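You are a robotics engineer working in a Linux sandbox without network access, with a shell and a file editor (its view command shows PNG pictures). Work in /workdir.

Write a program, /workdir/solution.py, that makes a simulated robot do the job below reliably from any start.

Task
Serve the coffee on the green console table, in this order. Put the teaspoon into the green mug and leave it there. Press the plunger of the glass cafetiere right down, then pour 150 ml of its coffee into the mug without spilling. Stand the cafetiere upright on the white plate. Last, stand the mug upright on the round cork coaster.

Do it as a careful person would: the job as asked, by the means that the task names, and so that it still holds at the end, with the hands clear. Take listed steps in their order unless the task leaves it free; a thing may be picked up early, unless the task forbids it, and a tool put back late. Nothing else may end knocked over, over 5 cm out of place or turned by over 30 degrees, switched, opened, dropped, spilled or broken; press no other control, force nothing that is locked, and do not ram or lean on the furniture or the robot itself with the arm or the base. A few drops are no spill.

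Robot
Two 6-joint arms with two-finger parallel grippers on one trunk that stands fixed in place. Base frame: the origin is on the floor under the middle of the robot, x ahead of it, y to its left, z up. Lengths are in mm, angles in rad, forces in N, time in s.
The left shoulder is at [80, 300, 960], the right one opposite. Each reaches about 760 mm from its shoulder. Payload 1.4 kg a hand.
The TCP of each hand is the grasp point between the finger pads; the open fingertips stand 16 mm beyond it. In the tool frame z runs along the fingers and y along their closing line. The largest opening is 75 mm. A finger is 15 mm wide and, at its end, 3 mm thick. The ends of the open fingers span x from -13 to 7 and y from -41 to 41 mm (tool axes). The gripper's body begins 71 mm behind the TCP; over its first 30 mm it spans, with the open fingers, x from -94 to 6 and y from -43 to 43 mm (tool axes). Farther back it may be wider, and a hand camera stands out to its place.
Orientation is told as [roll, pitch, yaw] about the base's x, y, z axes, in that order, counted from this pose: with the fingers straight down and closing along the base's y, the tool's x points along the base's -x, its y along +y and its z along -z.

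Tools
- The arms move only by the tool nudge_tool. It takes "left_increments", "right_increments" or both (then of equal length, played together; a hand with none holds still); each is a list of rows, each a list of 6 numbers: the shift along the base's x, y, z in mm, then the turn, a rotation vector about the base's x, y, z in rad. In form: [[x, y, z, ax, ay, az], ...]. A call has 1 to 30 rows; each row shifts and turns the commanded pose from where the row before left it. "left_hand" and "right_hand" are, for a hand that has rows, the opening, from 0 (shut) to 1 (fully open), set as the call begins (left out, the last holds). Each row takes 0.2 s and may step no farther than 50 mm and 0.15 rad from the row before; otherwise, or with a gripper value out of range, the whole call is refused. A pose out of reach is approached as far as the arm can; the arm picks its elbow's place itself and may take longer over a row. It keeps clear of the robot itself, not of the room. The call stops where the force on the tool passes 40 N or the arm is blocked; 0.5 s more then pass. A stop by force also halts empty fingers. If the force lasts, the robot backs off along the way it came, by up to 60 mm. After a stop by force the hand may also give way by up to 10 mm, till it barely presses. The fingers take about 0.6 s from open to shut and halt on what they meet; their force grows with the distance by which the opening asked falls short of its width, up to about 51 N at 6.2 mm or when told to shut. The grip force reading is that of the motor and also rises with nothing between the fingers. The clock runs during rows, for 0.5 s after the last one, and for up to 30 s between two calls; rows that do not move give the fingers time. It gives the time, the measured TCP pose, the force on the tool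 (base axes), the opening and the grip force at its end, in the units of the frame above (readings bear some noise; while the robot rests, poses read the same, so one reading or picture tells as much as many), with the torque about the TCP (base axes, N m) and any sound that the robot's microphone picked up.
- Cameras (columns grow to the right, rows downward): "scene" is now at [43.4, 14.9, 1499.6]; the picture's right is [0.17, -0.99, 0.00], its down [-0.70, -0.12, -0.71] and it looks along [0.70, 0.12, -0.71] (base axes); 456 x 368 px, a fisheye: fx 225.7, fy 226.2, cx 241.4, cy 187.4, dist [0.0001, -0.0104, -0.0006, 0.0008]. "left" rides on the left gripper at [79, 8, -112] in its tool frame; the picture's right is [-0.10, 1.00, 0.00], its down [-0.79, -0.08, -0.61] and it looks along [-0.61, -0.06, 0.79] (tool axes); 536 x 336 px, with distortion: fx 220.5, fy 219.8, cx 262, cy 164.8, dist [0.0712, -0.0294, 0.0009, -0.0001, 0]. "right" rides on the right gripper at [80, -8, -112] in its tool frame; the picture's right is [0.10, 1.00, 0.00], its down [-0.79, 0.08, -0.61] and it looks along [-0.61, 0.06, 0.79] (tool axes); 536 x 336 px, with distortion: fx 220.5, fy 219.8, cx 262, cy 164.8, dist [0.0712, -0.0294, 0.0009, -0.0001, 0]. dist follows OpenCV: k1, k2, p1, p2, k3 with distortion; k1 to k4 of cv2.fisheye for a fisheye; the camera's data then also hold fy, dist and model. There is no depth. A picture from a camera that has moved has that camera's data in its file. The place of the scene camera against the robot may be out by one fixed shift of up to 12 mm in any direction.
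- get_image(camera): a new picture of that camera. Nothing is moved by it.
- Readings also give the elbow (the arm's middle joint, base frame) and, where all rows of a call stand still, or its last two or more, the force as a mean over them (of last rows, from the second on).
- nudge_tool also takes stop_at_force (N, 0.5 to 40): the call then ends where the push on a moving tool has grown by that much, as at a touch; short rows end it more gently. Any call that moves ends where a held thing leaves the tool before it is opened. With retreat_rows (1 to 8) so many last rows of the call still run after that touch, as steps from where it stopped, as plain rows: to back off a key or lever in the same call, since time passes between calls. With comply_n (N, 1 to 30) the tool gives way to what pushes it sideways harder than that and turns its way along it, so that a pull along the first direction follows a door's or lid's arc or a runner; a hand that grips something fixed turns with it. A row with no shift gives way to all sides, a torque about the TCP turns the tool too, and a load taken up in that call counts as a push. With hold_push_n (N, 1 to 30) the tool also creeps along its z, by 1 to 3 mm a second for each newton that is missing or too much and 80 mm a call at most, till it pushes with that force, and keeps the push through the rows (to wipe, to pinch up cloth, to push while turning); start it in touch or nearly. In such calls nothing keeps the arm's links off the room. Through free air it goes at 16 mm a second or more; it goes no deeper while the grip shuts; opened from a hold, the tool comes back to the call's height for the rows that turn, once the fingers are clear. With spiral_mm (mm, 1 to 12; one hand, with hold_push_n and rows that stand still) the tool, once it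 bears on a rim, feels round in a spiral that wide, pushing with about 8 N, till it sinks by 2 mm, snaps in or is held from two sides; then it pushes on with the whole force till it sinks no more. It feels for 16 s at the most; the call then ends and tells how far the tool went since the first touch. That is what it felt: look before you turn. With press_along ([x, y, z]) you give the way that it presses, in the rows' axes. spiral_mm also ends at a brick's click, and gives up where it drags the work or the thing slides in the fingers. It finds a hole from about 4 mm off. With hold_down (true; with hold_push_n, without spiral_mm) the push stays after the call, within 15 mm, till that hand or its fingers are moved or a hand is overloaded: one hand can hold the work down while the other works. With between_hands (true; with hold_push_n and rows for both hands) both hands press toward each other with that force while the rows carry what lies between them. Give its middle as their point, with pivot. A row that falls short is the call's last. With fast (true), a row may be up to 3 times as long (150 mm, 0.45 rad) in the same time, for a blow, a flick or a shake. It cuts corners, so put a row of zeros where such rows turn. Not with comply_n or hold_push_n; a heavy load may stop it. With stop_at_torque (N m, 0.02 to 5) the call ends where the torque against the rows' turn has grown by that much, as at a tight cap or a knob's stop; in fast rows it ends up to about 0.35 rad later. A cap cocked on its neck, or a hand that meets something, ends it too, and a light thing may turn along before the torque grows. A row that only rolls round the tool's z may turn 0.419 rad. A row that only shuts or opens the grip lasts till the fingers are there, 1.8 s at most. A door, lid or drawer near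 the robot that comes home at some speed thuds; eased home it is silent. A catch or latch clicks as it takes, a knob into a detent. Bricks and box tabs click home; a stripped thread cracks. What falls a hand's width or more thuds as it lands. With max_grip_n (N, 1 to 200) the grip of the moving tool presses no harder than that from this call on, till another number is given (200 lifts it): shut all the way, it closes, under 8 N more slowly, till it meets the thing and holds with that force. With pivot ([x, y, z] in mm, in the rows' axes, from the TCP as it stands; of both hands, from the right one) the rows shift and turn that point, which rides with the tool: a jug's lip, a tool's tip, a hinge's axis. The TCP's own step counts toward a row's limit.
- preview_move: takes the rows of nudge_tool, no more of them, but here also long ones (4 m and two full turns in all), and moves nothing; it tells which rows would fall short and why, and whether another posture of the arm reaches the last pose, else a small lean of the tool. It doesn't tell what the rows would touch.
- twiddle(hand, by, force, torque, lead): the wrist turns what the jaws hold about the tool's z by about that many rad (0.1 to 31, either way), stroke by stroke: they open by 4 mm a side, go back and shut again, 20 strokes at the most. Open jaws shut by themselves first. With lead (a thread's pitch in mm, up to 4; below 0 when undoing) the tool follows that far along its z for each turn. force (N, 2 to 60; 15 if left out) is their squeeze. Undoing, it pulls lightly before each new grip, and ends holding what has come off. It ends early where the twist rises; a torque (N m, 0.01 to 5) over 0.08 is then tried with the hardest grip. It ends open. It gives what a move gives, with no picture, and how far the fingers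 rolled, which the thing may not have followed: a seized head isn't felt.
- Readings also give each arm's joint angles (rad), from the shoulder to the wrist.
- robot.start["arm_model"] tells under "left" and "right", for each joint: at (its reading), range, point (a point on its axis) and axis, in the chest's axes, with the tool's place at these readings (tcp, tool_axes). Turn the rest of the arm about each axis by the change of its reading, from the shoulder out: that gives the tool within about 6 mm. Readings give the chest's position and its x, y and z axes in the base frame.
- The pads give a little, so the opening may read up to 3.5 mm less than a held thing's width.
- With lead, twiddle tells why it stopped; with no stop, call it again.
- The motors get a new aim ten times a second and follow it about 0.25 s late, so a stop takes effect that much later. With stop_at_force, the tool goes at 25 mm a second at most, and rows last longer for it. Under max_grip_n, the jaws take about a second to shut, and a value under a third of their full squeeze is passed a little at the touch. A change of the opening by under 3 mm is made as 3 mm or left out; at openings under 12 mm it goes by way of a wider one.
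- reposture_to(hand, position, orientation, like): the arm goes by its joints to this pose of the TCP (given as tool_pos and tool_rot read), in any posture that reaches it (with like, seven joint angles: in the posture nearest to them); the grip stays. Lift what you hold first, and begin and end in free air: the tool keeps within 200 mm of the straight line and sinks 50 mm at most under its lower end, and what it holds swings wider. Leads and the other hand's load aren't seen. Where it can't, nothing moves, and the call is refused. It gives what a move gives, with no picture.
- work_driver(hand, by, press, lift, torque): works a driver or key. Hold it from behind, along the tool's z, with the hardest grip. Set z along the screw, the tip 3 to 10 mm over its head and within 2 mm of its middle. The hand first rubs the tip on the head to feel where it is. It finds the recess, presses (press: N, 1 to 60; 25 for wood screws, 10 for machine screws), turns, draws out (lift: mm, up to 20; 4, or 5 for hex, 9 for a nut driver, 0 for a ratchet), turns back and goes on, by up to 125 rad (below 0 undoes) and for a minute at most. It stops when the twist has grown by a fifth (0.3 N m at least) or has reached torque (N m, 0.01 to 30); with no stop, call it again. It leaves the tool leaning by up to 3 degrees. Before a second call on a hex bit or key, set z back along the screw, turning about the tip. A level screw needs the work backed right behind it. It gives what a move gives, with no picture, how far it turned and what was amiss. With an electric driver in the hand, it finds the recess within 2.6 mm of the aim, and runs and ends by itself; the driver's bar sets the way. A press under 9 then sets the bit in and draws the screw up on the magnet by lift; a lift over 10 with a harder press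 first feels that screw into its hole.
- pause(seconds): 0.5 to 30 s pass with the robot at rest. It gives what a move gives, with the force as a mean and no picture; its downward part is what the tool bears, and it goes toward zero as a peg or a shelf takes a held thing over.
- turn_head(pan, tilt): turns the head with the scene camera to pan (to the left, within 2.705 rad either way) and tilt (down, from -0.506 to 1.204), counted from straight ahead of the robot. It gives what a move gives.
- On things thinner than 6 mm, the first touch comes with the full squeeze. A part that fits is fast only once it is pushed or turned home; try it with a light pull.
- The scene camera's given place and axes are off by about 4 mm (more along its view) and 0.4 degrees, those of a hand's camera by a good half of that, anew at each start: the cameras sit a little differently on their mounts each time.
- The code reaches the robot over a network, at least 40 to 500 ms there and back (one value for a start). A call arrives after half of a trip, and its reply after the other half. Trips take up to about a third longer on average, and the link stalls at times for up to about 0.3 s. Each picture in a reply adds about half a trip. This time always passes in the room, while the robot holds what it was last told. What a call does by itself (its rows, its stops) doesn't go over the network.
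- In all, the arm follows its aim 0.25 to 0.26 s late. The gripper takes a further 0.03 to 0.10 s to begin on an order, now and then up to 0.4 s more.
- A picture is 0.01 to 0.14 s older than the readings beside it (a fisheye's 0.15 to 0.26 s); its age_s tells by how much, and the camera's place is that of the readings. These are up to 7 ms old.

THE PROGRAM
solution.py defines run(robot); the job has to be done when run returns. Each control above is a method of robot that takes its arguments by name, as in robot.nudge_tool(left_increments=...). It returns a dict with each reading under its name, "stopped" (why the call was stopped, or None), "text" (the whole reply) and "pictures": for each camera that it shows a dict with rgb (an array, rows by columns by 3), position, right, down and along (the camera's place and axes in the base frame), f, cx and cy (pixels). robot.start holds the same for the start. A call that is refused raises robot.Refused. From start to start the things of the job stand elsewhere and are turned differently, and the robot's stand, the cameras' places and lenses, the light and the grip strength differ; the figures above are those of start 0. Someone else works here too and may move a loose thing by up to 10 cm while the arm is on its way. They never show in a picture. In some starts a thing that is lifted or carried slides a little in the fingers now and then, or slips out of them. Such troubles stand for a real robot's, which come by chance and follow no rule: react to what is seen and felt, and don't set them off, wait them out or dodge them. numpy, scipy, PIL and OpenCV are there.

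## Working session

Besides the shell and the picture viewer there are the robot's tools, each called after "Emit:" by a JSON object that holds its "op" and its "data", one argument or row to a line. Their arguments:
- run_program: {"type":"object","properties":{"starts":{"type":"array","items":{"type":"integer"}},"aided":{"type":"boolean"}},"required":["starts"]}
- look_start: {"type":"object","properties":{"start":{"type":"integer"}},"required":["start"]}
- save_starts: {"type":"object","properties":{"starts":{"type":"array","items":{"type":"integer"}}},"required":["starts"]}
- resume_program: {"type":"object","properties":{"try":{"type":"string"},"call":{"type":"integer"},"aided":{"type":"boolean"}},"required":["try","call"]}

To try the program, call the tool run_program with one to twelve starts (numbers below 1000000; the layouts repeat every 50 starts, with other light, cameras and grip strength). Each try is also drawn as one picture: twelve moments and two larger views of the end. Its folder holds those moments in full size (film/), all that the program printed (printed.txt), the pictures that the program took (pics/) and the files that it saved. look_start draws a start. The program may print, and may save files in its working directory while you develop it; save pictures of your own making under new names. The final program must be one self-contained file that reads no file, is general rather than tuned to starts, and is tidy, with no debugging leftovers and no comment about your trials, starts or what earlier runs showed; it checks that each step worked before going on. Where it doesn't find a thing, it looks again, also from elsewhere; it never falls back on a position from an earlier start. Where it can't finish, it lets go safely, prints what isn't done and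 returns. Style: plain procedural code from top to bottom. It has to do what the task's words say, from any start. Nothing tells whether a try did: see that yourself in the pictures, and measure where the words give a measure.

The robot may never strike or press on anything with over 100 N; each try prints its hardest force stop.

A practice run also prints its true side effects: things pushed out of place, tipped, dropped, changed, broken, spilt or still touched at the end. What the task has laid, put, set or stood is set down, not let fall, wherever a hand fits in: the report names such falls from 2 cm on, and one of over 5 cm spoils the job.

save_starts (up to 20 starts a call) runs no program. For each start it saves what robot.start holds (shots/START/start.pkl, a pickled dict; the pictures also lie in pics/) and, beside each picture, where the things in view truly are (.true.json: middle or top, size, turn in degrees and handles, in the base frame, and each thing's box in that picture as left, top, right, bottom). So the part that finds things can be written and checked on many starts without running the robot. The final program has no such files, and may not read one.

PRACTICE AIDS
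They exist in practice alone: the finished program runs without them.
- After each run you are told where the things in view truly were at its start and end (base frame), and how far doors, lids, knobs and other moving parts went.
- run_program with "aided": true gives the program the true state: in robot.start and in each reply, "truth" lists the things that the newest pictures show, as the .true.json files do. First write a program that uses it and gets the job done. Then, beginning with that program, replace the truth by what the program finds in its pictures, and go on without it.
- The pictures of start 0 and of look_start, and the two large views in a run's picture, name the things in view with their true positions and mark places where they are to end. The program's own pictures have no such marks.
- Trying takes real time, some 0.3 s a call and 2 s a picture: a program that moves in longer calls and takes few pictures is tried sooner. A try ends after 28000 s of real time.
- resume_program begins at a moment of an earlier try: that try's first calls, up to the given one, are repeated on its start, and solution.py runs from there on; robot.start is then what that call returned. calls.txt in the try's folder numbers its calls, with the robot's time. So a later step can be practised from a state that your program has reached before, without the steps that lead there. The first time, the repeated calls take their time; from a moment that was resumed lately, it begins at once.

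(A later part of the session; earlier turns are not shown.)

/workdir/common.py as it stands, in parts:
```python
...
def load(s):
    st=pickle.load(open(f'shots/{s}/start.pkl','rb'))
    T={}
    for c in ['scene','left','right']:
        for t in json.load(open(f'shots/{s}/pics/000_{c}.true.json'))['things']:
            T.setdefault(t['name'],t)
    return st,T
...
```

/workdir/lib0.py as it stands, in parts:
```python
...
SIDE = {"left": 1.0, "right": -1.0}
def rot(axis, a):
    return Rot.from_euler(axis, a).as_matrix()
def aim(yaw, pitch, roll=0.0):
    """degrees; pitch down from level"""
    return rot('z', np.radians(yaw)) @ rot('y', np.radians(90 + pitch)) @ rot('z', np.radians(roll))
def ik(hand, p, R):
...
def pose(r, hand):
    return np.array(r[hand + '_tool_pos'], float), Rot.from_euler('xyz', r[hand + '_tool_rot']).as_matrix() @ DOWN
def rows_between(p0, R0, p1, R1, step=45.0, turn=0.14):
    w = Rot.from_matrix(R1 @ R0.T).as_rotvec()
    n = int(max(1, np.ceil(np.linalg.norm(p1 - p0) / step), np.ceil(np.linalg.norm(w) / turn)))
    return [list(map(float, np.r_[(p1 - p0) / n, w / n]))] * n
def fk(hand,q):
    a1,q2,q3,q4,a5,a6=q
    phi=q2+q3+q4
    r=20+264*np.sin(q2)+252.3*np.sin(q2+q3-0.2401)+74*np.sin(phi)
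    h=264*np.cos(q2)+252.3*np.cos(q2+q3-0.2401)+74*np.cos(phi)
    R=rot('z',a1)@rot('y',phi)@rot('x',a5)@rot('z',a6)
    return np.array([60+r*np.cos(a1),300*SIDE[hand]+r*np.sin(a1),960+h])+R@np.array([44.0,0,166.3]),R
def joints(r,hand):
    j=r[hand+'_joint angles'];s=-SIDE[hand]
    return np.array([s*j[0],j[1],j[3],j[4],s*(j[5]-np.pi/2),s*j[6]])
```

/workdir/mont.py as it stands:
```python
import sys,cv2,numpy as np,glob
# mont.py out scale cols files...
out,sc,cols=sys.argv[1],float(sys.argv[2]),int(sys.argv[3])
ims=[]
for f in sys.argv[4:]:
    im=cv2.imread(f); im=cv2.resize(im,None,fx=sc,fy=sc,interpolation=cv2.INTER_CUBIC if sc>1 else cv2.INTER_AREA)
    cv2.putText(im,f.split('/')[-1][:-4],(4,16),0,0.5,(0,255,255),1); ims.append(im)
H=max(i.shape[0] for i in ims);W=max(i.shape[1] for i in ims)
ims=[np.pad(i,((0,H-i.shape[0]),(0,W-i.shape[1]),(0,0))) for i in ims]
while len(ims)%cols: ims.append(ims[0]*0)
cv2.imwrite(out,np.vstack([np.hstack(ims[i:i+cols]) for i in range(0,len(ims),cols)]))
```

```bash
cd /workdir; cat > vis0.py <<'E'
import numpy as np, cv2
from scipy.spatial.transform import Rotation as Rot
UP=np.array([0,0,1.])
def unit(v): return v/(np.linalg.norm(v,axis=-1,keepdims=True)+1e-9)
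def ramp(x,a,b): return np.clip((x-a)/(b-a),0,1)
def ring(a): return np.stack([np.cos(a),np.sin(a),0*a],-1)
def project(cam,P):
    x,y,z=np.moveaxis((P-cam['position'])@np.array([cam['right'],cam['down'],cam['along']]).T,-1,0)
    k=cam['dist']
    if cam['model']=='fisheye':
        r=np.hypot(x,y)+1e-9;th=np.arctan2(r,z);t2=th*th
        s=th*(1+t2*(k[0]+t2*(k[1]+t2*(k[2]+t2*k[3]))))/r
        u,v=x*s,y*s
    else:
        z=np.maximum(z,1.0);x=x/z;y=y/z;r2=np.minimum(x*x+y*y,2.4)
        s=1+r2*(k[0]+r2*(k[1]+r2*k[4]))
        u=x*s+2*k[2]*x*y*(r2<2.4)+k[3]*3*r2*0;v=y*s+k[2]*(r2+2*np.minimum(y*y,2.4))
    return np.stack([cam['cx']+cam['f']*u,cam['cy']+cam['fy']*v],-1)
def sample(im,uv,border=np.nan):
    sh=uv.shape[:-1];m=np.clip(uv.reshape(-1,uv.shape[-2],2),-9,2000).astype('f4')
    return cv2.remap(im,m,None,cv2.INTER_LINEAR,borderMode=cv2.BORDER_CONSTANT,borderValue=border).reshape(sh+im.shape[2:])
def hand_mask(cam,p,R,gap):
    m=np.zeros(cam['rgb'].shape[:2],'u1');g=gap/2
    parts=[[(x,y,z) for x in(8,-94) for y in(-50,50) for z in(-66,-100)]]
    for s in(-1,1):
        parts.append([(7,s*g,16),(7,s*(g+4),16),(-6,s*g,16),(-6,s*(g+4),16),(8,s*g,-70),(8,s*(g+20),-38),(8,s*(g+34),-60),(-90,s*g,-52),(-90,s*(g+30),-60),(-40,s*(g+34),-75)])
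        parts.append([(8,s*(g+34),-60),(8,s*(g+34),-72),(-20,s*(g+34),-72),(8,s*(g-42),-60),(8,s*(g-42),-72)])
    for q in parts:
        cv2.fillConvexPoly(m,cv2.convexHull(project(cam,p+np.array(q,float)@R.T).astype('i4')),1)
    return cv2.dilate(m,np.ones((11,11),'u1'))>0
def shades(cam,mask=None):
    im=cv2.GaussianBlur(cam['rgb'].astype('f4'),(0,0),.7)
    R,G,B=im[...,0],im[...,1],im[...,2]
    rg=(R-G)/(R+G+10);gb=(G-B)/(G+B+10)
    wood=(rg>.22)&(rg<.4)&(gb>.12)
    ref=np.percentile(R[wood],60) if wood.sum()>500 else 100.
    S=dict(green=ramp(gb-rg,.06,.32),wood=ramp(rg,.06,.26),white=ramp(B/ref,.4,1.7),
           dark=ramp(R/ref,1.0,.4)*ramp(rg,.26,.1),cork=ramp(G/ref,.6,1.05)*ramp(gb,.06,.14),black=ramp(R/ref,1.3,.3))
    S['steel']=1-S['wood']
    if mask is not None:
        for v in S.values(): v[mask]=np.nan
    return S
def tube(C,r,eye,shade):
    T=unit(np.gradient(C,axis=0));V=eye-C;W=V-T*np.sum(V*T,1,keepdims=True)
    r=np.reshape(r,(-1,1));s=np.clip(r/np.linalg.norm(W,axis=1,keepdims=True),0,.95)
    out=[]
    for side in(-1,1):
        D=side*unit(np.cross(T,V))*np.sqrt(1-s*s)+unit(W)*s
        P=C+r*D
        out.append((P,unit(np.gradient(P,axis=0)),D,shade))
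    return out
def arc(r,z,a0,a1,n,shade,D=None):
    a=np.linspace(a0,a1,n);E=ring(a)
    return [(r*E+z*UP,ring(a+np.pi/2),E if D is None else D+0*E,shade)]
def ball(C,r,eye,shade):
    V=unit(eye-C);A=unit(np.cross(V,[.1,.2,1.]));E=ring(np.linspace(0,2*np.pi,16,endpoint=False))@np.array([A,np.cross(V,A),V])
    return [(C+r*E,np.cross(V,E),E,shade)]
def curve(pts,n):
    pts=np.array(pts,float);d=np.r_[0,np.cumsum(np.linalg.norm(np.diff(pts,axis=0),axis=1))];t=np.linspace(0,d[-1],n)
    return np.stack([np.interp(t,d,c) for c in pts.T],1)
def flat(pts,n):
    c=curve(pts,n);return np.stack([c[:,0],0*c[:,0],c[:,1]],1)
MUG=[(33,3),(38,15),(41,35),(42.5,60),(43,98)]
MUGH=[(46,86),(60,89),(73,84),(79,70),(77,52),(66,35),(46,25)]
CAFH=[(52,140),(78,142),(90,138),(97,126),(97,52),(93,44),(52,32)]
def mug(eye):
    a=np.arctan2(eye[1],eye[0]);pr=curve(MUG,12)
    return tube(pr[:,1:]*UP,pr[:,0],eye,'green')+arc(41,100,a-1.2,a+1.2,14,'green',UP)+arc(33,1,a-1,a+1,8,'green',-UP)
def cafetiere(eye):
    return tube(flat(CAFH,24),5.5,eye,'dark')+ball(UP*327,12,eye,'black')
def plate(eye): return arc(99,19,0,6.2,40,'white')
def coaster(eye): return arc(50,3,0,6.2,24,'cork')
def place(parts,p,R): return [(p+P@R.T,T@R.T,D@R.T,s) for P,T,D,s in parts]
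def image_edges(cam,parts):
    P,T,D=[np.concatenate([q[i] for q in parts]) for i in range(3)]
    uv=project(cam,P);t=unit(project(cam,P+T*.2)-uv);n=t[:,::-1]*[1,-1]
    n=n*np.sign(np.sum((project(cam,P+D*.2)-uv)*n,1))[:,None]
    return P,uv,n,np.concatenate([[q[3]]*len(q[0]) for q in parts])
def read(S,kind,uv):
    out=np.zeros(uv.shape[:-1],'f4')
    for k in set(kind): out[kind==k]=sample(S[k],uv[kind==k])
    return out
def turned(cam,x):
    Q=Rot.from_rotvec(x[3:6]).as_matrix()
    return dict(cam,position=cam['position']+x[:3],**{k:Q@cam[k] for k in('right','down','along')})
def find_edges(S,kind,uv,n,reach):
    s=np.arange(-reach-2,reach+2.01,.5)
    v=read(S,kind,uv[:,None]+s[:,None]*n[:,None])
    g=np.nan_to_num(v[:,:-6]-v[:,6:]);s=s[3:-3]
    j=np.argmax((g*(1-.3*(s/(reach+1))**2))[:,1:-1],1)+1;i=np.arange(len(j))
    a,b,c=g[i,j-1],g[i,j],g[i,j+1]
    return s[j]+.25*np.clip((c-a)/np.maximum(2*b-a-c,1e-3),-1,1),np.clip(b,0,1)
def fit_camera(cam,S,parts_of,sig=(10,10,10,.06,.06,.06)):
    x=np.zeros(6);sig=np.array(sig)
    P,uv,n,kind=image_edges(cam,parts_of(cam['position']))
    Sb={k:cv2.GaussianBlur(S[k],(0,0),1.2) for k in set(kind)}
    g=np.radians(np.arange(-7.2,7.3,.6));best=(-1e9,0)
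    A=np.array([cam['right'],cam['down'],cam['along']])
    W=np.array([(a,b,c) for a in g for b in g for c in np.radians([-4,-2,0,2,4])])@A
    Q=Rot.from_rotvec(W).as_matrix()
    U=project(cam,cam['position']+np.einsum('ni,kij->nkj',P-cam['position'],Q))
    sc=np.nan_to_num(read(Sb,kind,U-3*n[:,None])-read(Sb,kind,U+3*n[:,None])).sum(0)
    x[3:]=W[np.argmax(sc)]
    for reach in(10,10,7,5,4,3,2,2):
        c=turned(cam,x);P,uv,n,kind=image_edges(c,parts_of(c['position']))
        d,w=find_edges(S,kind,uv,n,reach)
        J=np.stack([np.sum((project(turned(cam,x+e*sig*.01),P)-uv)*n,1)*100 for e in np.eye(6)],1)
        y=np.zeros(6)
        for it in range(5):
            ww=w**2/(1+((d-J@y)/(.3*reach))**2)**2
            y=np.linalg.solve(J.T@(J*ww[:,None])+np.eye(6),J.T@(ww*d)-x/sig)
        x=x+y*sig
    return x,np.linalg.inv(J.T@(J*ww[:,None])+np.eye(6))*np.outer(sig,sig),(uv,n,d,w)
E
cat > err1.py <<'E'
import pickle,sys
from lib0 import *
from vis0 import *
def hv(a): return ring(np.radians(a))
def world(T,eye,tab=True):
    out=[]
    def add(f,p,yaw):
        R=rot('z',np.radians(yaw));p=np.array([p[0],p[1],912.]);out.extend(place(f((eye-p)@R),p,R))
    m=T['green mug'];add(mug,m['centre']-20.5*hv(m['yaw']),m['yaw'])
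    add(cafetiere,T['cafetiere plunger']['centre'],T['cafetiere']['yaw'])
    add(plate,T['side plate']['centre'],0);add(coaster,T['coaster']['centre'],0)
    return out
from common import load
if __name__=='__main__':
  for s in [0,11,22]:
    log,_=pickle.load(open(f'runs/008_start{s}/log.pkl','rb'));T=load(s)[1];ims=[];res=[]
    for h,cam,r,c in log:
        mask=hand_mask(cam,*pose(r,h),r[h+'_finger_gap']) if h!='scene' else None
        S=shades(cam,mask)
        x,C,(uv,n,d,w)=fit_camera(cam,S,lambda e:world(T,e))
        res.append((h,x,C,r,cam))
        im=cv2.resize(cam['rgb'][:336,:,::-1],(804,504)) if h!='scene' else np.zeros((504,804,3),'u1')
        if h!='scene':
            cv2.drawContours(im,[(k*1.5).astype('i4') for k in cv2.findContours(mask.astype('u1'),0,1)[0]],-1,(255,128,0),1)
            for a,b in zip(uv,w): cv2.circle(im,tuple(np.clip((a+.5)*1.5-.5,-9,999).round().astype(int)),1,(0,255,255) if b>.3 else (255,0,255),-1)
        ims.append(im)
        if s==22: print(h,x[:3].round(1),np.degrees(x[3:]).round(1),np.sqrt(np.diag(C))[:3].round(1),(w>.3).sum())
    pickle.dump(res,open(f'v/err{s}.pkl','wb'))
  cv2.imwrite('v/a.png',np.vstack([np.hstack([ims[i] for i in row]) for row in([9,18],[24,39],[36,42])]))
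E
python3 err1.py | awk 'NR%2==1'
```

```text
scene [ 1.  -2.8 -0.3] [0.5 0.5 0.1] [5.5 5.7 4.4] 123
left [-6.8  0.7 -1.5] [-1.4  1.7  1. ] [2.1 2.2 3.1] 115
left [-0.3 -2.  -4.5] [ 0.4  1.3 -1.2] [6.1 8.9 5.3] 41
left [-4.5  4.1  1.8] [-0.8  2.1  0.8] [5.  3.9 8.1] 49
left [ 1.5  5.7 -4.1] [1.  2.1 0.1] [5.2 3.2 3.7] 87
left [-6.3  2.3 -2.8] [-0.6  2.2 -0.3] [0.7 2.5 1.7] 124
left [-0.2  3.9  2. ] [-1.1  1.8 -0.6] [6.6 4.5 6. ] 83
left [-3.8 -2.6  4.4] [-2.9  1.2  0.5] [1.2 1.3 2. ] 85
left [-4.8  2.6 -1. ] [-1.7  2.6  1.3] [7.6 5.7 7.7] 82
left [-5.1 -8.9 -1.7] [-0.7  1.1  0.9] [3.6 4.1 5.1] 75
left [ 3.   3.2 -3.4] [0.8 2.  0. ] [2.4 3.2 3.8] 108
left [-7.5  0.5 -2.3] [-0.4  2.1 -0.1] [2.1 3.8 4.7] 86
right [-9.1 -5.7  5.3] [-0.5 -2.4 -1.3] [2.  4.3 4.2] 54
right [-8.6  9.3 -0.7] [ 3.  -3.  -1.7] [1.4 2.  2.7] 83
right [-10.6  -2.3   6.7] [ 0.7 -2.6 -1.7] [1.7 2.5 4.5] 84
right [ 0.9 -0.4  1.8] [ 3.7 -2.6  1. ] [8.2 4.4 6.6] 73
right [-11.    0.3   7.5] [ 1.5 -2.8 -1.1] [2.9 2.8 2.9] 74
right [-8.1  7.4 -0.5] [ 2.4 -3.7 -1.9] [1.2 2.3 2.9] 96
right [-10.2   4.3   2.3] [ 2.2 -3.1 -1.6] [3.6 4.3 5. ] 74
right [-3.4 -1.1 -4.8] [ 3.9 -1.7  0.9] [6.4 6.4 6. ] 57
right [1.8 2.8 4.1] [ 1.3 -2.8  0.6] [7.7 6.  8.1] 43
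right [-5.1 -0.7 -3.4] [ 3.4 -2.7 -1. ] [6.7 2.2 6.9] 67
right [-8.8  1.3  5.1] [ 2.2 -2.  -2.2] [4.8 1.9 6.8] 41
```

View /workdir/v/a.png

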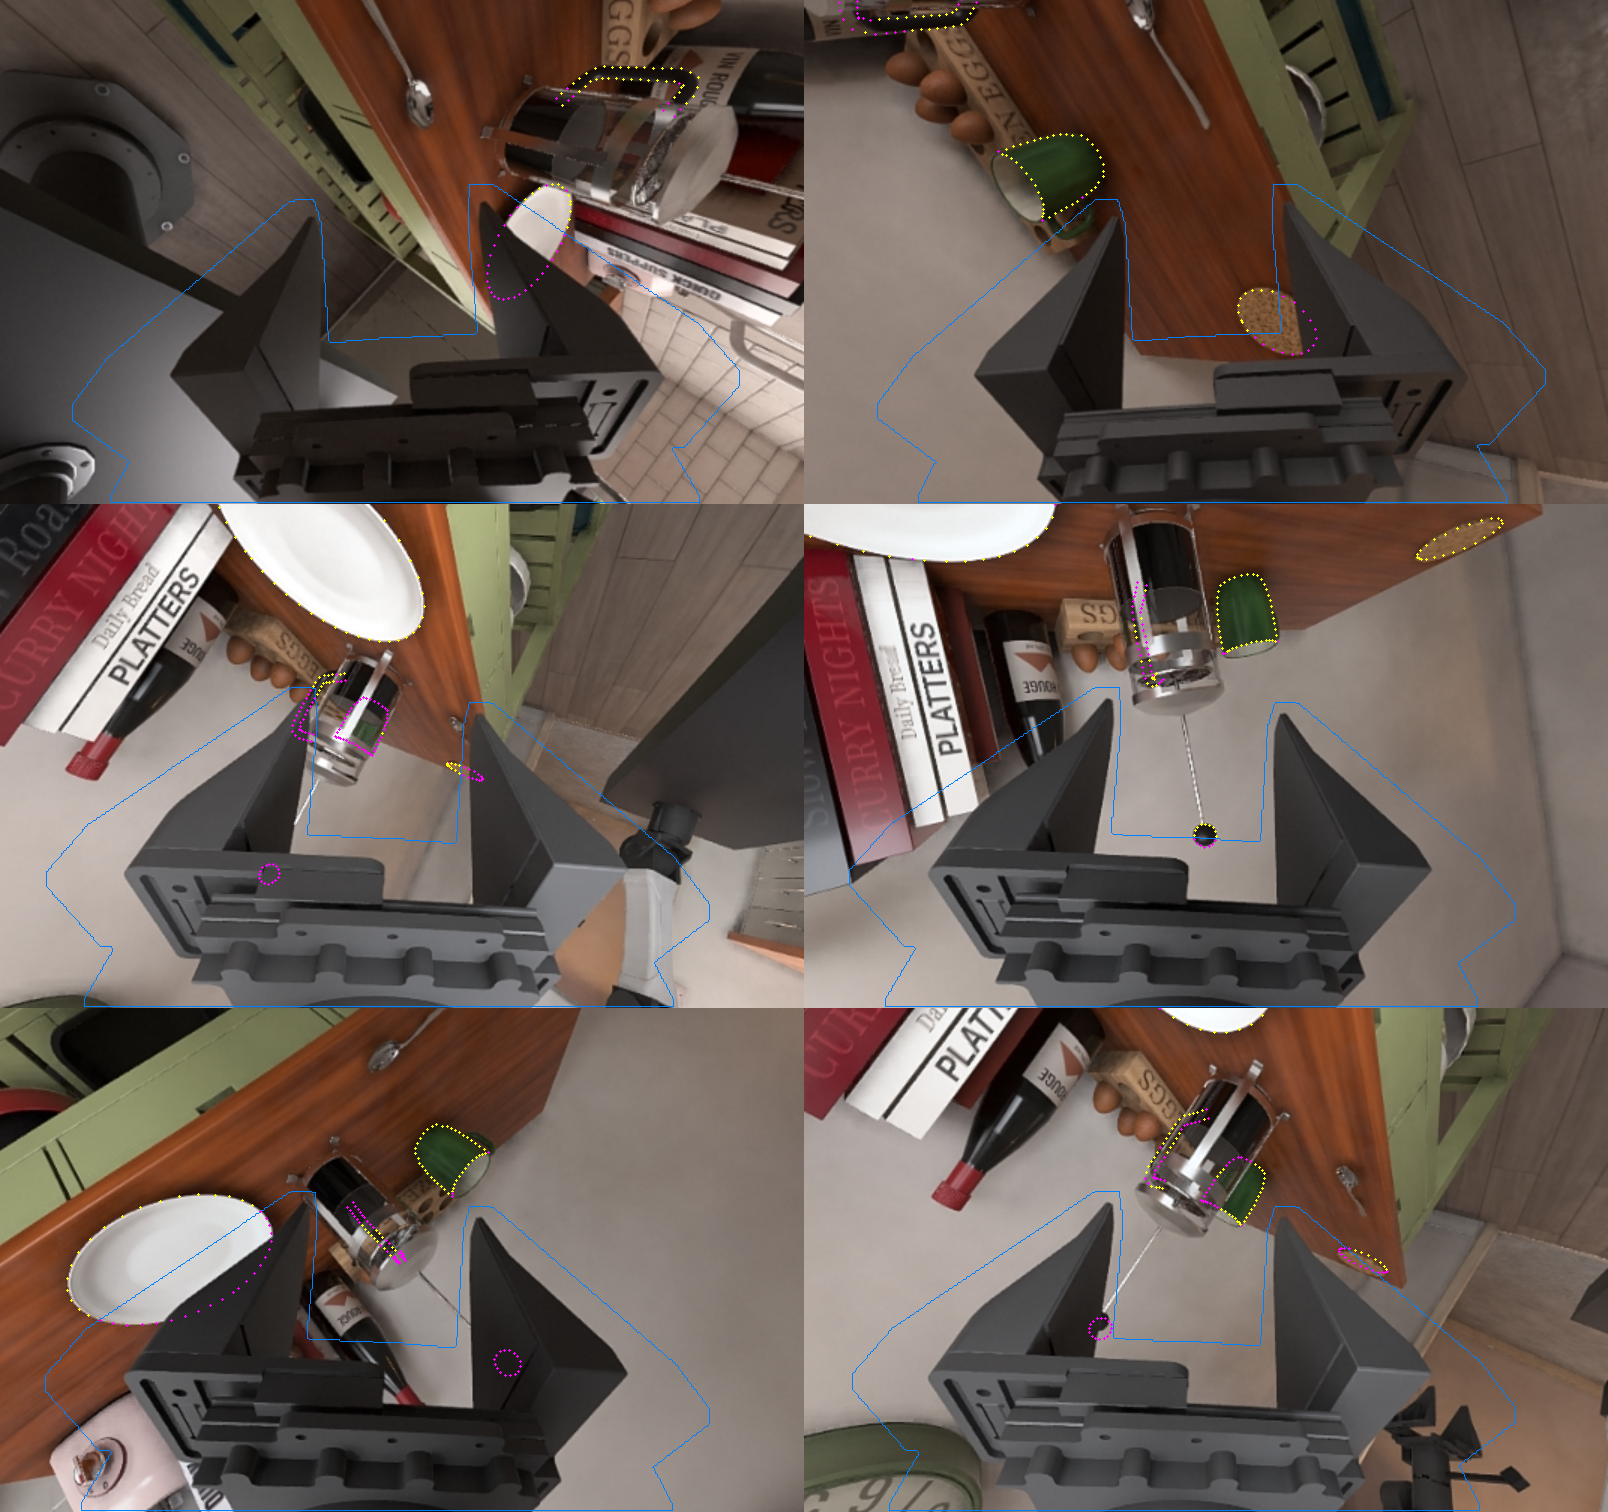

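```bash
cd /workdir
cat > err2.py <<'E'
import pickle
from lib0 import *
sig=np.array([10,10,10,.06,.06,.06])
def jac(h,q,off):
    p,R=fk(h,q);J=[]
    for e in np.eye(6):
        p2,R2=fk(h,q+e*1e-5);J.append(np.r_[(p2+R2@off-p-R@off),Rot.from_matrix(R2@R.T).as_rotvec()]/1e-5)
    return np.array(J).T
def grav(h,q):
    # rough gravity torque: masses at elbow-forearm, wrist, gripper
    def U(q):
        p,R=fk(h,q);z1=264*np.cos(q[1]);z2=z1+252*np.cos(q[1]+q[2]-.24)
        return (1.4*z1/2+1.0*(z1+z2)/2+.5*(z2+37*np.cos(sum(q[1:4])))+.4*((p+R@[-44,0,-166])[2]-960)+.75*((p+R@[-40,0,-100])[2]-960))*9.81e-3
    return -np.array([(U(q+e*1e-5)-U(q))/1e-5 for e in np.eye(6)])
for s in[0,11,22]:
  res=pickle.load(open(f'v/err{s}.pkl','rb'));log,_=pickle.load(open(f'runs/008_start{s}/log.pkl','rb'))
  for h in SIDE:
    D=[];prev=None
    for (hh,x,C,r,cam),l in zip(res,log):
        if hh!=h: continue
        q=joints(r,h);p,R=pose(r,h);off=R.T@(cam['position']-p)
        d=np.zeros(6) if prev is None else np.sign(q-prev)*(abs(q-prev)>.03);prev=q
        I=np.linalg.inv(C);I0=np.diag(sig**-2);Im=I-I0+np.diag((sig*10)**-2);xm=np.linalg.solve(Im,I@x)
        Cm=np.linalg.inv(Im)+np.diag([1.5**2]*3+[np.radians(.2)**2]*3)
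        D.append((jac(h,q,off),xm,np.linalg.inv(np.linalg.cholesky(Cm)),grav(h,q),d,R,off))
    for name in['none','off','off+mount','off+mount+grav','off+mount+dir','all']:
        A=[];b=[]
        for J,x,L,g,d,R,off in D:
            c=[J*np.radians(2)*(name!='none')]
            if 'mount' in name or name=='all': c+=[np.vstack([R*2,0*R]),np.vstack([0*R,R*np.radians(.25)])]
            if 'grav' in name or name=='all': c+=[(J*g*np.radians(.5))[:,1:5]]
            if 'dir' in name or name=='all': c+=[J*d*np.radians(.5)]
            A.append(L@np.hstack(c));b.append(L@x)
        A=np.array(A);b=np.array(b);w=np.ones(len(D))
        for it in range(8):
            AA=(A*w[:,None,None]).reshape(-1,A.shape[2]);y=np.linalg.solve(AA.T@AA+np.eye(A.shape[2]),AA.T@(b*w[:,None]).ravel())
            e=((b-A@y)**2).sum(1);w=1/np.sqrt(1+e/15)
        rr=np.array([np.linalg.solve(d[2],v) for d,v in zip(D,b-A@y)])
        print(s,h[0],'%-15s'%name,'chi2 med %.1f'%np.median(e),'off',(y[:6]*2).round(1),(y[12:]*.5).round(2) if len(y)>12 else '')
E
python3 err2.py
```

```text
0 l none            chi2 med 215.3 off [0. 0. 0. 0. 0. 0.] 
0 l off             chi2 med 19.0 off [-0.5 -3.   1.2 -1.4  0.2  1.2] 
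0 l off+mount       chi2 med 10.5 off [-0.6 -1.5  1.1 -2.5  0.4  1.1] 
0 l off+mount+grav  chi2 med 8.9 off [-0.5 -2.5  1.8 -2.5  0.5  1.2] [ 0.18 -0.08  0.02  0.59]
0 l off+mount+dir   chi2 med 9.6 off [-0.5 -1.6  1.3 -2.5  0.3  1.1] [0.17 0.37 0.1  0.02 0.04 0.1 ]
0 l all             chi2 med 9.2 off [-0.5 -2.2  2.  -2.5  0.4  1.2] [ 0.1  -0.11 -0.    0.53  0.17  0.22  0.07 -0.02  0.08  0.1 ]
0 r none            chi2 med 334.0 off [0. 0. 0. 0. 0. 0.] 
0 r off             chi2 med 14.9 off [-1.  -1.  -0.2  0.3 -1.3  4.3] 
0 r off+mount       chi2 med 10.5 off [-0.6 -0.1 -0.4 -0.  -0.8  4.4] 
0 r off+mount+grav  chi2 med 11.3 off [-0.6 -0.3 -0.4  0.  -0.8  4.4] [ 0.04  0.04 -0.22 -0.1 ]
0 r off+mount+dir   chi2 med 9.5 off [-0.6 -0.2 -0.3 -0.1 -0.8  4.4] [-0.04 -0.   -0.09 -0.04 -0.08 -0.14]
0 r all             chi2 med 10.2 off [-0.6 -0.4 -0.3  0.1 -0.8  4.4] [ 0.03  0.03 -0.34 -0.2  -0.04 -0.07 -0.09 -0.08 -0.09 -0.14]
11 l none            chi2 med 231.9 off [0. 0. 0. 0. 0. 0.] 
11 l off             chi2 med 14.3 off [-0.3  0.8 -0.4  2.  -1.4  2.3] 
11 l off+mount       chi2 med 13.7 off [-0.2  1.  -0.9  2.2 -1.2  2.3] 
11 l off+mount+grav  chi2 med 11.6 off [-0.3  1.5 -2.1  2.4 -1.3  2.3] [-0.07  0.2  -0.27 -1.03]
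11 l off+mount+dir   chi2 med 9.2 off [-0.3  0.9 -0.5  1.9 -1.2  2.3] [ 0.11 -0.22 -0.07  0.01  0.45 -0.13]
11 l all             chi2 med 8.8 off [-0.3  1.3 -1.7  2.  -1.2  2.3] [-0.05  0.21 -0.2  -0.46  0.09 -0.11 -0.05  0.03  0.39 -0.12]
11 r none            chi2 med 138.3 off [0. 0. 0. 0. 0. 0.] 
11 r off             chi2 med 8.3 off [ 0.9 -2.1  0.9 -1.2  1.3 -1.1] 
11 r off+mount       chi2 med 4.1 off [ 0.9 -1.7  1.6 -2.2  1.3 -1.1] 
11 r off+mount+grav  chi2 med 3.7 off [ 0.9 -2.1  1.6 -2.1  1.3 -1.1] [ 0.08  0.01 -0.17  0.51]
11 r off+mount+dir   chi2 med 3.8 off [ 0.9 -1.7  1.6 -2.2  1.3 -1.1] [-0.02  0.08  0.    0.07 -0.11 -0.03]
11 r all             chi2 med 3.9 off [ 0.9 -2.1  1.3 -2.1  1.3 -1.1] [ 0.08  0.06 -0.11  0.33 -0.02 -0.01  0.    0.06 -0.09 -0.03]
22 l none            chi2 med 100.0 off [0. 0. 0. 0. 0. 0.] 
22 l off             chi2 med 7.8 off [ 0.8  0.1  0.2  1.6  1.5 -0.5] 
22 l off+mount       chi2 med 5.7 off [ 0.8  0.7 -0.5  1.7  1.5 -0.5] 
22 l off+mount+grav  chi2 med 5.2 off [ 0.8  0.6 -1.8  1.7  1.5 -0.6] [ 0.04  0.21  0.11 -0.28]
22 l off+mount+dir   chi2 med 5.7 off [ 0.8  0.8 -0.5  1.7  1.5 -0.5] [-0.16  0.04 -0.01 -0.07 -0.02 -0.05]
22 l all             chi2 med 5.4 off [ 0.8  0.7 -1.6  1.6  1.5 -0.6] [ 0.02  0.17  0.07 -0.2  -0.16  0.02 -0.   -0.02 -0.04 -0.05]
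22 r none            chi2 med 245.4 off [0. 0. 0. 0. 0. 0.] 
22 r off             chi2 med 9.4 off [ 0.4 -3.2  2.1 -2.7 -0.2  2.5] 
22 r off+mount       chi2 med 6.2 off [ 0.4 -2.2  1.8 -3.2 -0.2  2.6] 
22 r off+mount+grav  chi2 med 5.2 off [ 0.6 -3.1  1.9 -3.3 -0.   2.7] [0.2  0.01 0.03 0.78]
22 r off+mount+dir   chi2 med 6.7 off [ 0.5 -2.4  1.9 -3.2 -0.1  2.7] [ 0.02  0.22 -0.02 -0.03 -0.15 -0.11]
22 r all             chi2 med 4.7 off [ 0.6 -3.3  1.9 -3.3  0.   2.8] [ 0.21  0.01  0.06  0.54  0.02  0.    0.02 -0.02 -0.11 -0.12]
```

```bash
cd /workdir
cat > elib.py <<'E'
import pickle
Z=np.array([0,0,1.])
def hv(a): return np.array([np.cos(np.radians(a)),np.sin(np.radians(a)),0])
OFF={0:([-.6,-1.5,1.1,-2.5,.4,1.1],[-.6,-.1,-.4,0,-.8,4.4]),11:([-.2,1,-.9,2.2,-1.2,2.3],[.9,-1.7,1.6,-2.2,1.3,-1.1]),22:([.8,.7,-.5,1.7,1.5,-.5],[.4,-2.2,1.8,-3.2,-.2,2.6])}
def jac(h,q):
    p,R=fk(h,q);J=[]
    for e in np.eye(6):
        p2,R2=fk(h,q+e*1e-5);J.append(np.r_[(p2-p)/1000,Rot.from_matrix(R2@R.T).as_rotvec()]/1e-5)
    return np.array(J).T
KP=np.array([80,80,80,20,20,20.])
class X:
    def __init__(s,robot,start):
        s.robot=robot;s.r=robot.start;s.T={};s.upd(s.r);s.f=open('log.txt','w');s.log=[]
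        s.off=dict(zip(SIDE,np.radians(OFF[start])))
        s.cmd={h:pose(s.r,h) for h in SIDE};s.des={h:s.true(h) for h in SIDE};s.lead={h:np.zeros(6) for h in SIDE};s.load={h:(0,np.zeros(3)) for h in SIDE}
    def p(s,*a): print(*a,file=s.f,flush=True)
    def true(s,h): return fk(h,joints(s.r,h)+s.off[h])
    def upd(s,r):
        for t in r.get('truth',[]):
            if t['centre'][2]>900:s.T[t['name']]=t
    def go(s,h,p,R,step=40,turn=.12,load=None,fix=0,**k):
        p=np.array(p,float);p0,R0=s.des[h];w=Rot.from_matrix(R@R0.T).as_rotvec()
        l0=s.load[h];l1=load or l0;s.load[h]=l1
        n=int(max(1 if load is None else 8,np.ceil(np.linalg.norm(p-p0)/step),np.ceil(np.linalg.norm(w)/turn)));rows=[]
        for i in range(1,n+1):
            t=i/n;Ri=Rot.from_rotvec(w*t).as_matrix()@R0
            q=ik(h,p0+(p-p0)*t,Ri)[0];J=jac(h,q);tau=0
            for a,(W,c) in((1-t,l0),(t,l1)): tau=tau+a*J.T@np.r_[W*Z,np.cross(Ri@c/1000,W*Z)]
            qc=q-s.off[h]+s.lead[h]+tau/KP
            if qc[2]<.35 or abs(qc[3])>1.52 or abs(qc[4])>1.52 or abs(qc[5])>2.04: s.p('BAD',qc)
            c=fk(h,qc);rows+=rows_between(*s.cmd[h],*c,49,.149);s.cmd[h]=c
        for i in range(0,len(rows),30):
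            r=s.robot.nudge_tool(**{h+'_increments':rows[i:i+30]},**k)
            if r['stopped']: break
        s.des[h]=(p,R);s.r=r;s.upd(r);m=s.true(h);e=q-s.off[h]-joints(r,h)
        s.log.append((h,qc,joints(r,h),r[h+'_force'],r[h+'_torque'],l1,r['time']))
        s.p(h[0],r['time'],m[0].round(0),'err',(m[0]-p).round(1),np.degrees(Rot.from_matrix(m[1]@R.T).as_rotvec()).round(1),r['stopped'] or '','F',r[h+'_force'],'gap',r[h+'_finger_gap'],r.get('sound',''))
        if fix: s.lead[h]=s.lead[h]+e;return s.go(h,p,R,fix=fix-1)
        return r
    def caf(s,h):
        c=s.T['cafetiere'];K=np.array(s.T['cafetiere plunger']['handles'][0]);Pc=np.array(s.T['cafetiere plunger']['centre']);H=np.array(c['handles'][0]);C=np.array(c['centre'])
        z=K-C-28/94*0;xx=H-C
        for i in range(3):
            z=z/np.linalg.norm(z);xx=H-C;xx=xx-z*(xx@z);xx/=np.linalg.norm(xx);z=K-(C-28*xx)
        z/=np.linalg.norm(z);O=C-28*xx-84*z;Rc=np.array([xx,np.cross(z,xx),z]).T
        p,R=s.true(h);return O,Rc,Rc.T@(p-O),Rc.T@R
    def report(s,h,ref=None):
        O,Rc,g,G=s.caf(h);s.p('     caf',O.round(0),'tilt',s.T['cafetiere']['tilt'],'tcp in caf',g.round(0),'' if ref is None else np.degrees(Rot.from_matrix(ref@G.T).as_rotvec()).round(1));return G
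    def look(s,c):
        r=s.robot.get_image(camera=c);s.upd(r);return r
    def save(s): pickle.dump(s.log,open('log.pkl','wb'))
E
cat > e1.py <<'E'
def run(robot):
    x=X(robot,0);go=x.go;h='right'
    go(h,x.des[h][0]+[-10,0,110],aim(0,75))
    go(h,[400,-200,1060],aim(10,35))
    for off,pitch,d,zt in[(90,30,20,55),(90,25,12,70),(55,30,20,55),(90,40,14,55)]:
        O,Rc,_,_=x.caf(h);hd=np.degrees(np.arctan2(Rc[1,0],Rc[0,0]));yaw=hd+180-off
        R=aim(yaw,pitch);tip=O+97*hv(hd)+d*hv(yaw)+zt*Z;G=tip-R@[5,0,16]
        go(h,G-70*hv(yaw)+20*Z,R,right_hand=.55,fix=1);x.look(h)
        go(h,G-30*hv(yaw),R,15);go(h,G,R,10,fix=1);x.report(h)
        go(h,G,R,right_hand=0);go(h,G,R);ref=x.report(h);x.look(h)
        com=R.T@(O+70*Z+8*hv(hd)-G)
        go(h,G,R,load=(7,com));x.report(h,ref)
        go(h,G+60*Z,R,10,fix=1);x.report(h,ref);x.look(h)
        ax=np.cross(hv(hd),Z)
        for t in(25,50,0):
            Q=Rot.from_rotvec(ax*np.radians(t)).as_matrix()
            go(h,G+(60+t*1.3)*Z,Q@R,10,.05);x.report(h,ref)
            if t==50: x.look(h);x.look('scene')
        go(h,G+5*Z,R,8);x.report(h,ref)
        x.lead[h]=np.zeros(6)
        go(h,G,R,load=(0,com));x.report(h,ref)
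        go(h,G,R,right_hand=.55);go(h,G-70*hv(yaw)+20*Z,R,15);x.report(h)
    x.save()
E
cat lib0.py elib.py e1.py > solution.py
```

```text
(no output)
```

Emit:
{"op": "run_program", "data": {
  "starts": [0],
  "aided": true
}}

```text
start 0: the program ran to its end; ended at 115 s after 90 calls; force stops 2, the hardest at 40 N; side effects: cafetiere tipped; picture: runs/009_start0/film.png
truly, at the start (base frame, mm): teaspoon middle [416.0, 47.0, 919.0], turned 84.0 degrees; green mug middle [620.0, 174.0, 962.0], turned -12.0 degrees; cafetiere plunger middle [584.0, -28.0, 1115.0], slid to 0.2 (shut 0.0, open 118.0); cafetiere middle [586.0, -56.0, 996.0], turned -86.0 degrees; side plate middle [484.0, -310.0, 922.0], turned -84.0 degrees; coaster middle [450.0, 291.0, 915.0], turned -129.0 degrees; right console drawer middle [547.0, -457.0, 808.0], slid to 0.0 (shut 0.0, open 270.0); left console drawer middle [547.0, 176.0, 808.0], slid to 0.0 (shut 0.0, open 270.0); middle console drawer middle [547.0, -140.0, 808.0], slid to 0.0 (shut 0.0, open 270.0); blender dial middle [641.0, -568.0, 986.0], turned to 0.0 degrees (shut 0.0, open 90.0); colander middle [590.0, 195.0, 604.0], turned -145.0 degrees; mixing bowl middle [590.0, 195.0, 578.0], turned -180.0 degrees
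truly, at the end (base frame, mm): teaspoon middle [416.0, 47.0, 919.0], turned 84.0 degrees; green mug middle [620.0, 174.0, 962.0], turned -12.0 degrees; cafetiere plunger middle [767.0, -112.0, 1061.0], slid to 32.2 (shut 0.0, open 118.0); cafetiere middle [720.0, -83.0, 987.0], turned -83.0 degrees; side plate middle [485.0, -330.0, 922.0], turned -62.0 degrees; coaster middle [450.0, 291.0, 915.0], turned -129.0 degrees; cafetiere lid middle [773.0, -118.0, 1067.0], turned -83.0 degrees; egg middle [819.0, -89.0, 968.0], turned -180.0 degrees; wine bottle middle [785.0, -205.0, 1072.0], turned -130.0 degrees; egg middle [765.0, 21.0, 968.0], turned 180.0 degrees; recipe notebook middle [757.0, -272.0, 1014.0], turned 178.0 degrees; cream cookbook middle [744.0, -297.0, 1039.0], turned 178.0 degrees; egg rack middle [792.0, 48.0, 933.0], turned -180.0 degrees; middle console drawer middle [547.0, -140.0, 808.0], slid to 0.0 (shut 0.0, open 270.0); white cookbook middle [737.0, -326.0, 1041.0], turned -180.0 degrees; red cookbook middle [734.0, -360.0, 1051.0], turned -180.0 degrees
truly, parts that move: cafetiere plunger slides from 0 (shut) to 118 (open) mm: 0.2 at the start, 0.2 to 32.2 on the way, 32.2 at the end; right console drawer slides from 0 (shut) to 270 (open) mm: 0 at the start, 0 to 0 on the way, 0 at the end; left console drawer slides from 0 (shut) to 270 (open) mm: 0 at the start, 0 to 0 on the way, 0 at the end; middle console drawer slides from 0 (shut) to 270 (open) mm: 0 at the start, 0 to 0 on the way, 0 at the end; blender dial turns from 0 (shut) to 90 (open) degrees: 0 at the start, 0 to 0 on the way, 0 at the end
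```

```bash
cd /workdir; head -58 runs/009_start0/log.txt | cut -c1-135 | tr -s ' '; python3 mont.py v/a.png 0.9 4 $(ls runs/009_start0/pics/*.png | grep -v 000_ | head -8)
```

```text
r 1.2 [ 284. -375. 991.] err [-0.5 0.2 -4.6] [-0.2 0.4 -0.4] F [-1.8, 1.1, -4.4] gap 75.0 
r 3.0 [ 399. -199. 1065.] err [-1.2 0.7 4.7] [ 0. -0.3 0.2] F [0.4, -1.0, 3.1] gap 75.0 
r 4.4 [ 526. -132. 998.] err [-3.6 -2.3 -0.9] [-0. 0.5 0.3] F [-7.5, -4.2, -1.8] gap 40.9 
r 5.2 [ 530. -130. 997.] err [-0.5 -0.2 -2. ] [-0.3 0.1 0.1] F [-2.7, -2.4, -0.8] gap 40.9 
r 6.5 [ 568. -124. 980.] err [-1.6 2.1 0.2] [ 0. -0.2 -0.4] F [-5.3, -2.1, -0.4] gap 40.9 
r 7.7 [ 599. -123. 982.] err [-0.7 1.7 3. ] [ 0.2 -0.8 -0.4] F [-8.5, -2.9, -1.7] gap 40.9 
r 8.5 [ 600. -123. 980.] err [0.1 1.4 0.5] [0.3 0.1 0. ] F [-6.9, -2.6, -0.5] gap 40.9 
 caf [586. -29. 912.] tilt 0 tcp in caf [95. 1. 68.] 
r 9.5 [ 601. -122. 980.] err [1.5 2.6 0.5] [ 0.7 0.2 -0.1] F [-5.0, -2.0, 0.1] gap 12.8 
r 10.3 [ 601. -121. 980.] err [1.4 2.9 0.4] [ 0.7 0.2 -0. ] F [-4.6, -1.8, -0.1] gap 12.8 
 caf [585. -29. 912.] tilt 0 tcp in caf [93. 1. 68.] 
r 12.7 [ 602. -121. 984.] err [2.5 3.3 4.7] [1. 0. 0.2] F [-2.8, -0.9, -6.2] gap 12.8 
 caf [585. -31. 913.] tilt 1 tcp in caf [93. 2. 70.] [-0.4 -1.2 -0.1]
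r 14.5 [ 587. -132. 1005.] err [-13.1 -7.6 -34.4] [-4. 6.7 0.4] F [-7.2, -3.4, -13.1] gap 12.8 
r 15.3 [ 598. -129. 1021.] err [ -1.6 -4.3 -18.4] [-2.2 2.6 0. ] F [-4.9, -1.5, -14.7] gap 12.8 
 caf [581. -44. 940.] tilt 6 tcp in caf [93. -0. 73.] [-0.3 -2.8 -1. ]
r 17.8 [ 597. -125. 1073.] err [-2.4 -1.1 1.5] [-0.1 0.7 1.1] F [-14.7, -8.3, -17.2] gap 12.8 
 caf [590. -77. 964.] tilt 28 tcp in caf [95. -0. 73.] [ 0.6 -2.7 -3.1]
r 20.2 [ 599. -123. 1108.] err [-1.1 0.9 4.1] [1.2 0.4 1.3] F [-11.8, -9.4, -14.3] gap 12.8 
 caf [ 598. -126. 982.] tilt 52 tcp in caf [97. -2. 81.] [-0.9 -2.2 -4.4]
r 25.2 [ 589. -134. 1011.] err [-11.2 -9.5 -28.3] [-5.4 6. 0.5] stopped in row 18 (right hand): the arm was blocked; the commanded 
 caf [571. -50. 920.] tilt 9 tcp in caf [94. -2. 82.] [-0.2 -0.5 -3.8]
r 27.2 [ 606. -124. 995.] err [ 6.5 0.2 10.6] [-0.9 0.2 0.5] F [-2.8, -3.1, 4.6] gap 12.8 
 caf [594. -36. 913.] tilt 2 tcp in caf [91. -1. 79.] [-0. -0.5 -1.2]
r 30.1 [ 634. -126. 992.] err [34. -1.7 12.2] [ 1.1 -3.2 -3.1] stopped in row 9 (right hand): the arm was blocked; the commanded pose
 caf [604. -41. 912.] tilt 1 tcp in caf [90. -1. 79.] [-4.6 -0. 12.3]
r 31.1 [ 634. -131. 991.] err [34.4 -6.4 11.7] [ 1. -3.1 -3.8] F [2.2, -0.9, 0.4] gap 41.5 
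r 32.7 [ 564. -131. 1001.] err [34.2 -1.5 2.1] [-0.2 -1.4 -2.5] F [7.5, 3.6, 0.3] gap 41.7 
 caf [607. -40. 912.] tilt 0 tcp in caf [ 67. -75. 89.] 
r 33.9 [ 608. -159. 1020.] err [28. -1.8 6.4] [ 1. -1.3 -3.1] F [-9.1, -1.9, -1.7] gap 41.7 
r 34.7 [ 584. -158. 1003.] err [ 3.4 -1. -9.8] [0.3 0.4 0. ] F [8.3, 2.3, 0.6] gap 41.7 
r 36.0 [ 617. -143. 996.] err [-0.2 -1. 2.3] [ 0.3 -0.5 0.4] F [-9.4, -2.0, -0.8] gap 41.7 
r 37.4 [ 648. -131. 1002.] err [ 3.5 -1.1 8.4] [ 0.2 -1.1 0.4] F [-8.7, -2.9, -2.2] gap 41.7 
r 38.2 [ 648. -130. 1001.] err [ 3.1 -0.6 7.4] [ 0.2 -1. 0.1] F [1.5, -0.4, 2.8] gap 41.7 
 caf [607. -40. 912.] tilt 0 tcp in caf [99. 2. 89.] 
r 39.6 [ 646. -126. 1000.] err [1.1 3.3 6.5] [ 0.5 -0.6 0.8] F [-0.9, -1.2, 2.1] gap 13.0 
r 40.4 [ 646. -126. 1000.] err [1.1 3.3 6.5] [ 0.5 -0.6 0.8] F [-1.5, -0.9, 2.9] gap 13.0 
 caf [607. -40. 912.] tilt 0 tcp in caf [94. 1. 88.] 
r 42.8 [ 646. -125. 1003.] err [1.1 4.4 9.6] [ 0.8 -0.6 0.6] F [-6.8, -1.5, -7.6] gap 12.8 
 caf [608. -41. 912.] tilt 1 tcp in caf [93. 1. 90.] [-0.4 -0.9 -0.3]
r 45.0 [ 652. -123. 1084.] err [ 7.7 7.1 30.6] [ 1.8 -4.1 0.3] stopped in row 6 (right hand): the held thing left the tool; the comma
r 45.8 [ 648. -129. 1061.] err [3. 1. 7.8] [ 0.5 -1.2 0.2] F [2.0, 0.6, 3.6] gap 0.0 
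 caf [612. -49. 912.] tilt 0 tcp in caf [ 81. -31. 149.] [-0.6 0.5 21.7]
r 48.3 [ 651. -135. 1075.] err [ 6.2 -5.6 -10.9] [ 0.1 -0.5 -0.8] F [-4.7, -0.7, -3.0] gap 0.0 
 caf [612. -49. 912.] tilt 0 tcp in caf [ 88. -33. 163.] [ 5.2 25.1 22.6]
r 50.7 [ 652. -138. 1110.] err [ 6.9 -7.8 -8.7] [-0.5 -1.9 -0.7] F [9.1, 3.0, 3.1] gap 0.0 
 caf [612. -49. 912.] tilt 0 tcp in caf [ 90. -35. 198.] [ 9.3 51.1 22.2]
r 55.3 [ 645. -129. 1061.] err [0.3 0.8 7.5] [-0.3 -1.1 -0.1] F [5.9, 1.6, 3.3] gap 0.0 
 caf [612. -49. 912.] tilt 0 tcp in caf [ 79. -33. 149.] [-0.1 1.1 22. ]
r 57.3 [ 645. -129. 1007.] err [0.2 0.9 8.2] [-0.1 -0.8 -0. ] F [1.1, 0.4, 2.9] gap 0.0 
 caf [612. -49. 912.] tilt 0 tcp in caf [ 79. -33. 95.] [ 0.1 0.7 21.9]
r 59.8 [ 676. -130. 985.] err [31.2 -0.3 -7.9] [-0.1 0.1 -2.5] F [-7.5, -2.4, -1.6] gap 0.0 
 caf [615. -53. 912.] tilt 0 tcp in caf [ 95. -24. 73.] [ 0.7 -0.2 31.8]
r 61.0 [ 676. -132. 985.] err [31.5 -2.1 -8.4] [-0.3 0.1 -2.8] F [-1.4, 0.3, 1.7] gap 41.4 
r 62.6 [ 612. -157. 987.] err [ 31.5 -0.1 -25.8] [-0.9 2.3 -3.1] F [5.7, 2.5, 0.0] gap 41.4 
 caf [615. -52. 912.] tilt 0 tcp in caf [ 62. -85. 75.] 
BAD [ 0.041 1.144 0.247 1.116 -0.917 -0.908]
BAD [ 0.03 1.16 0.247 1.26 -0.976 -1.096]
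```

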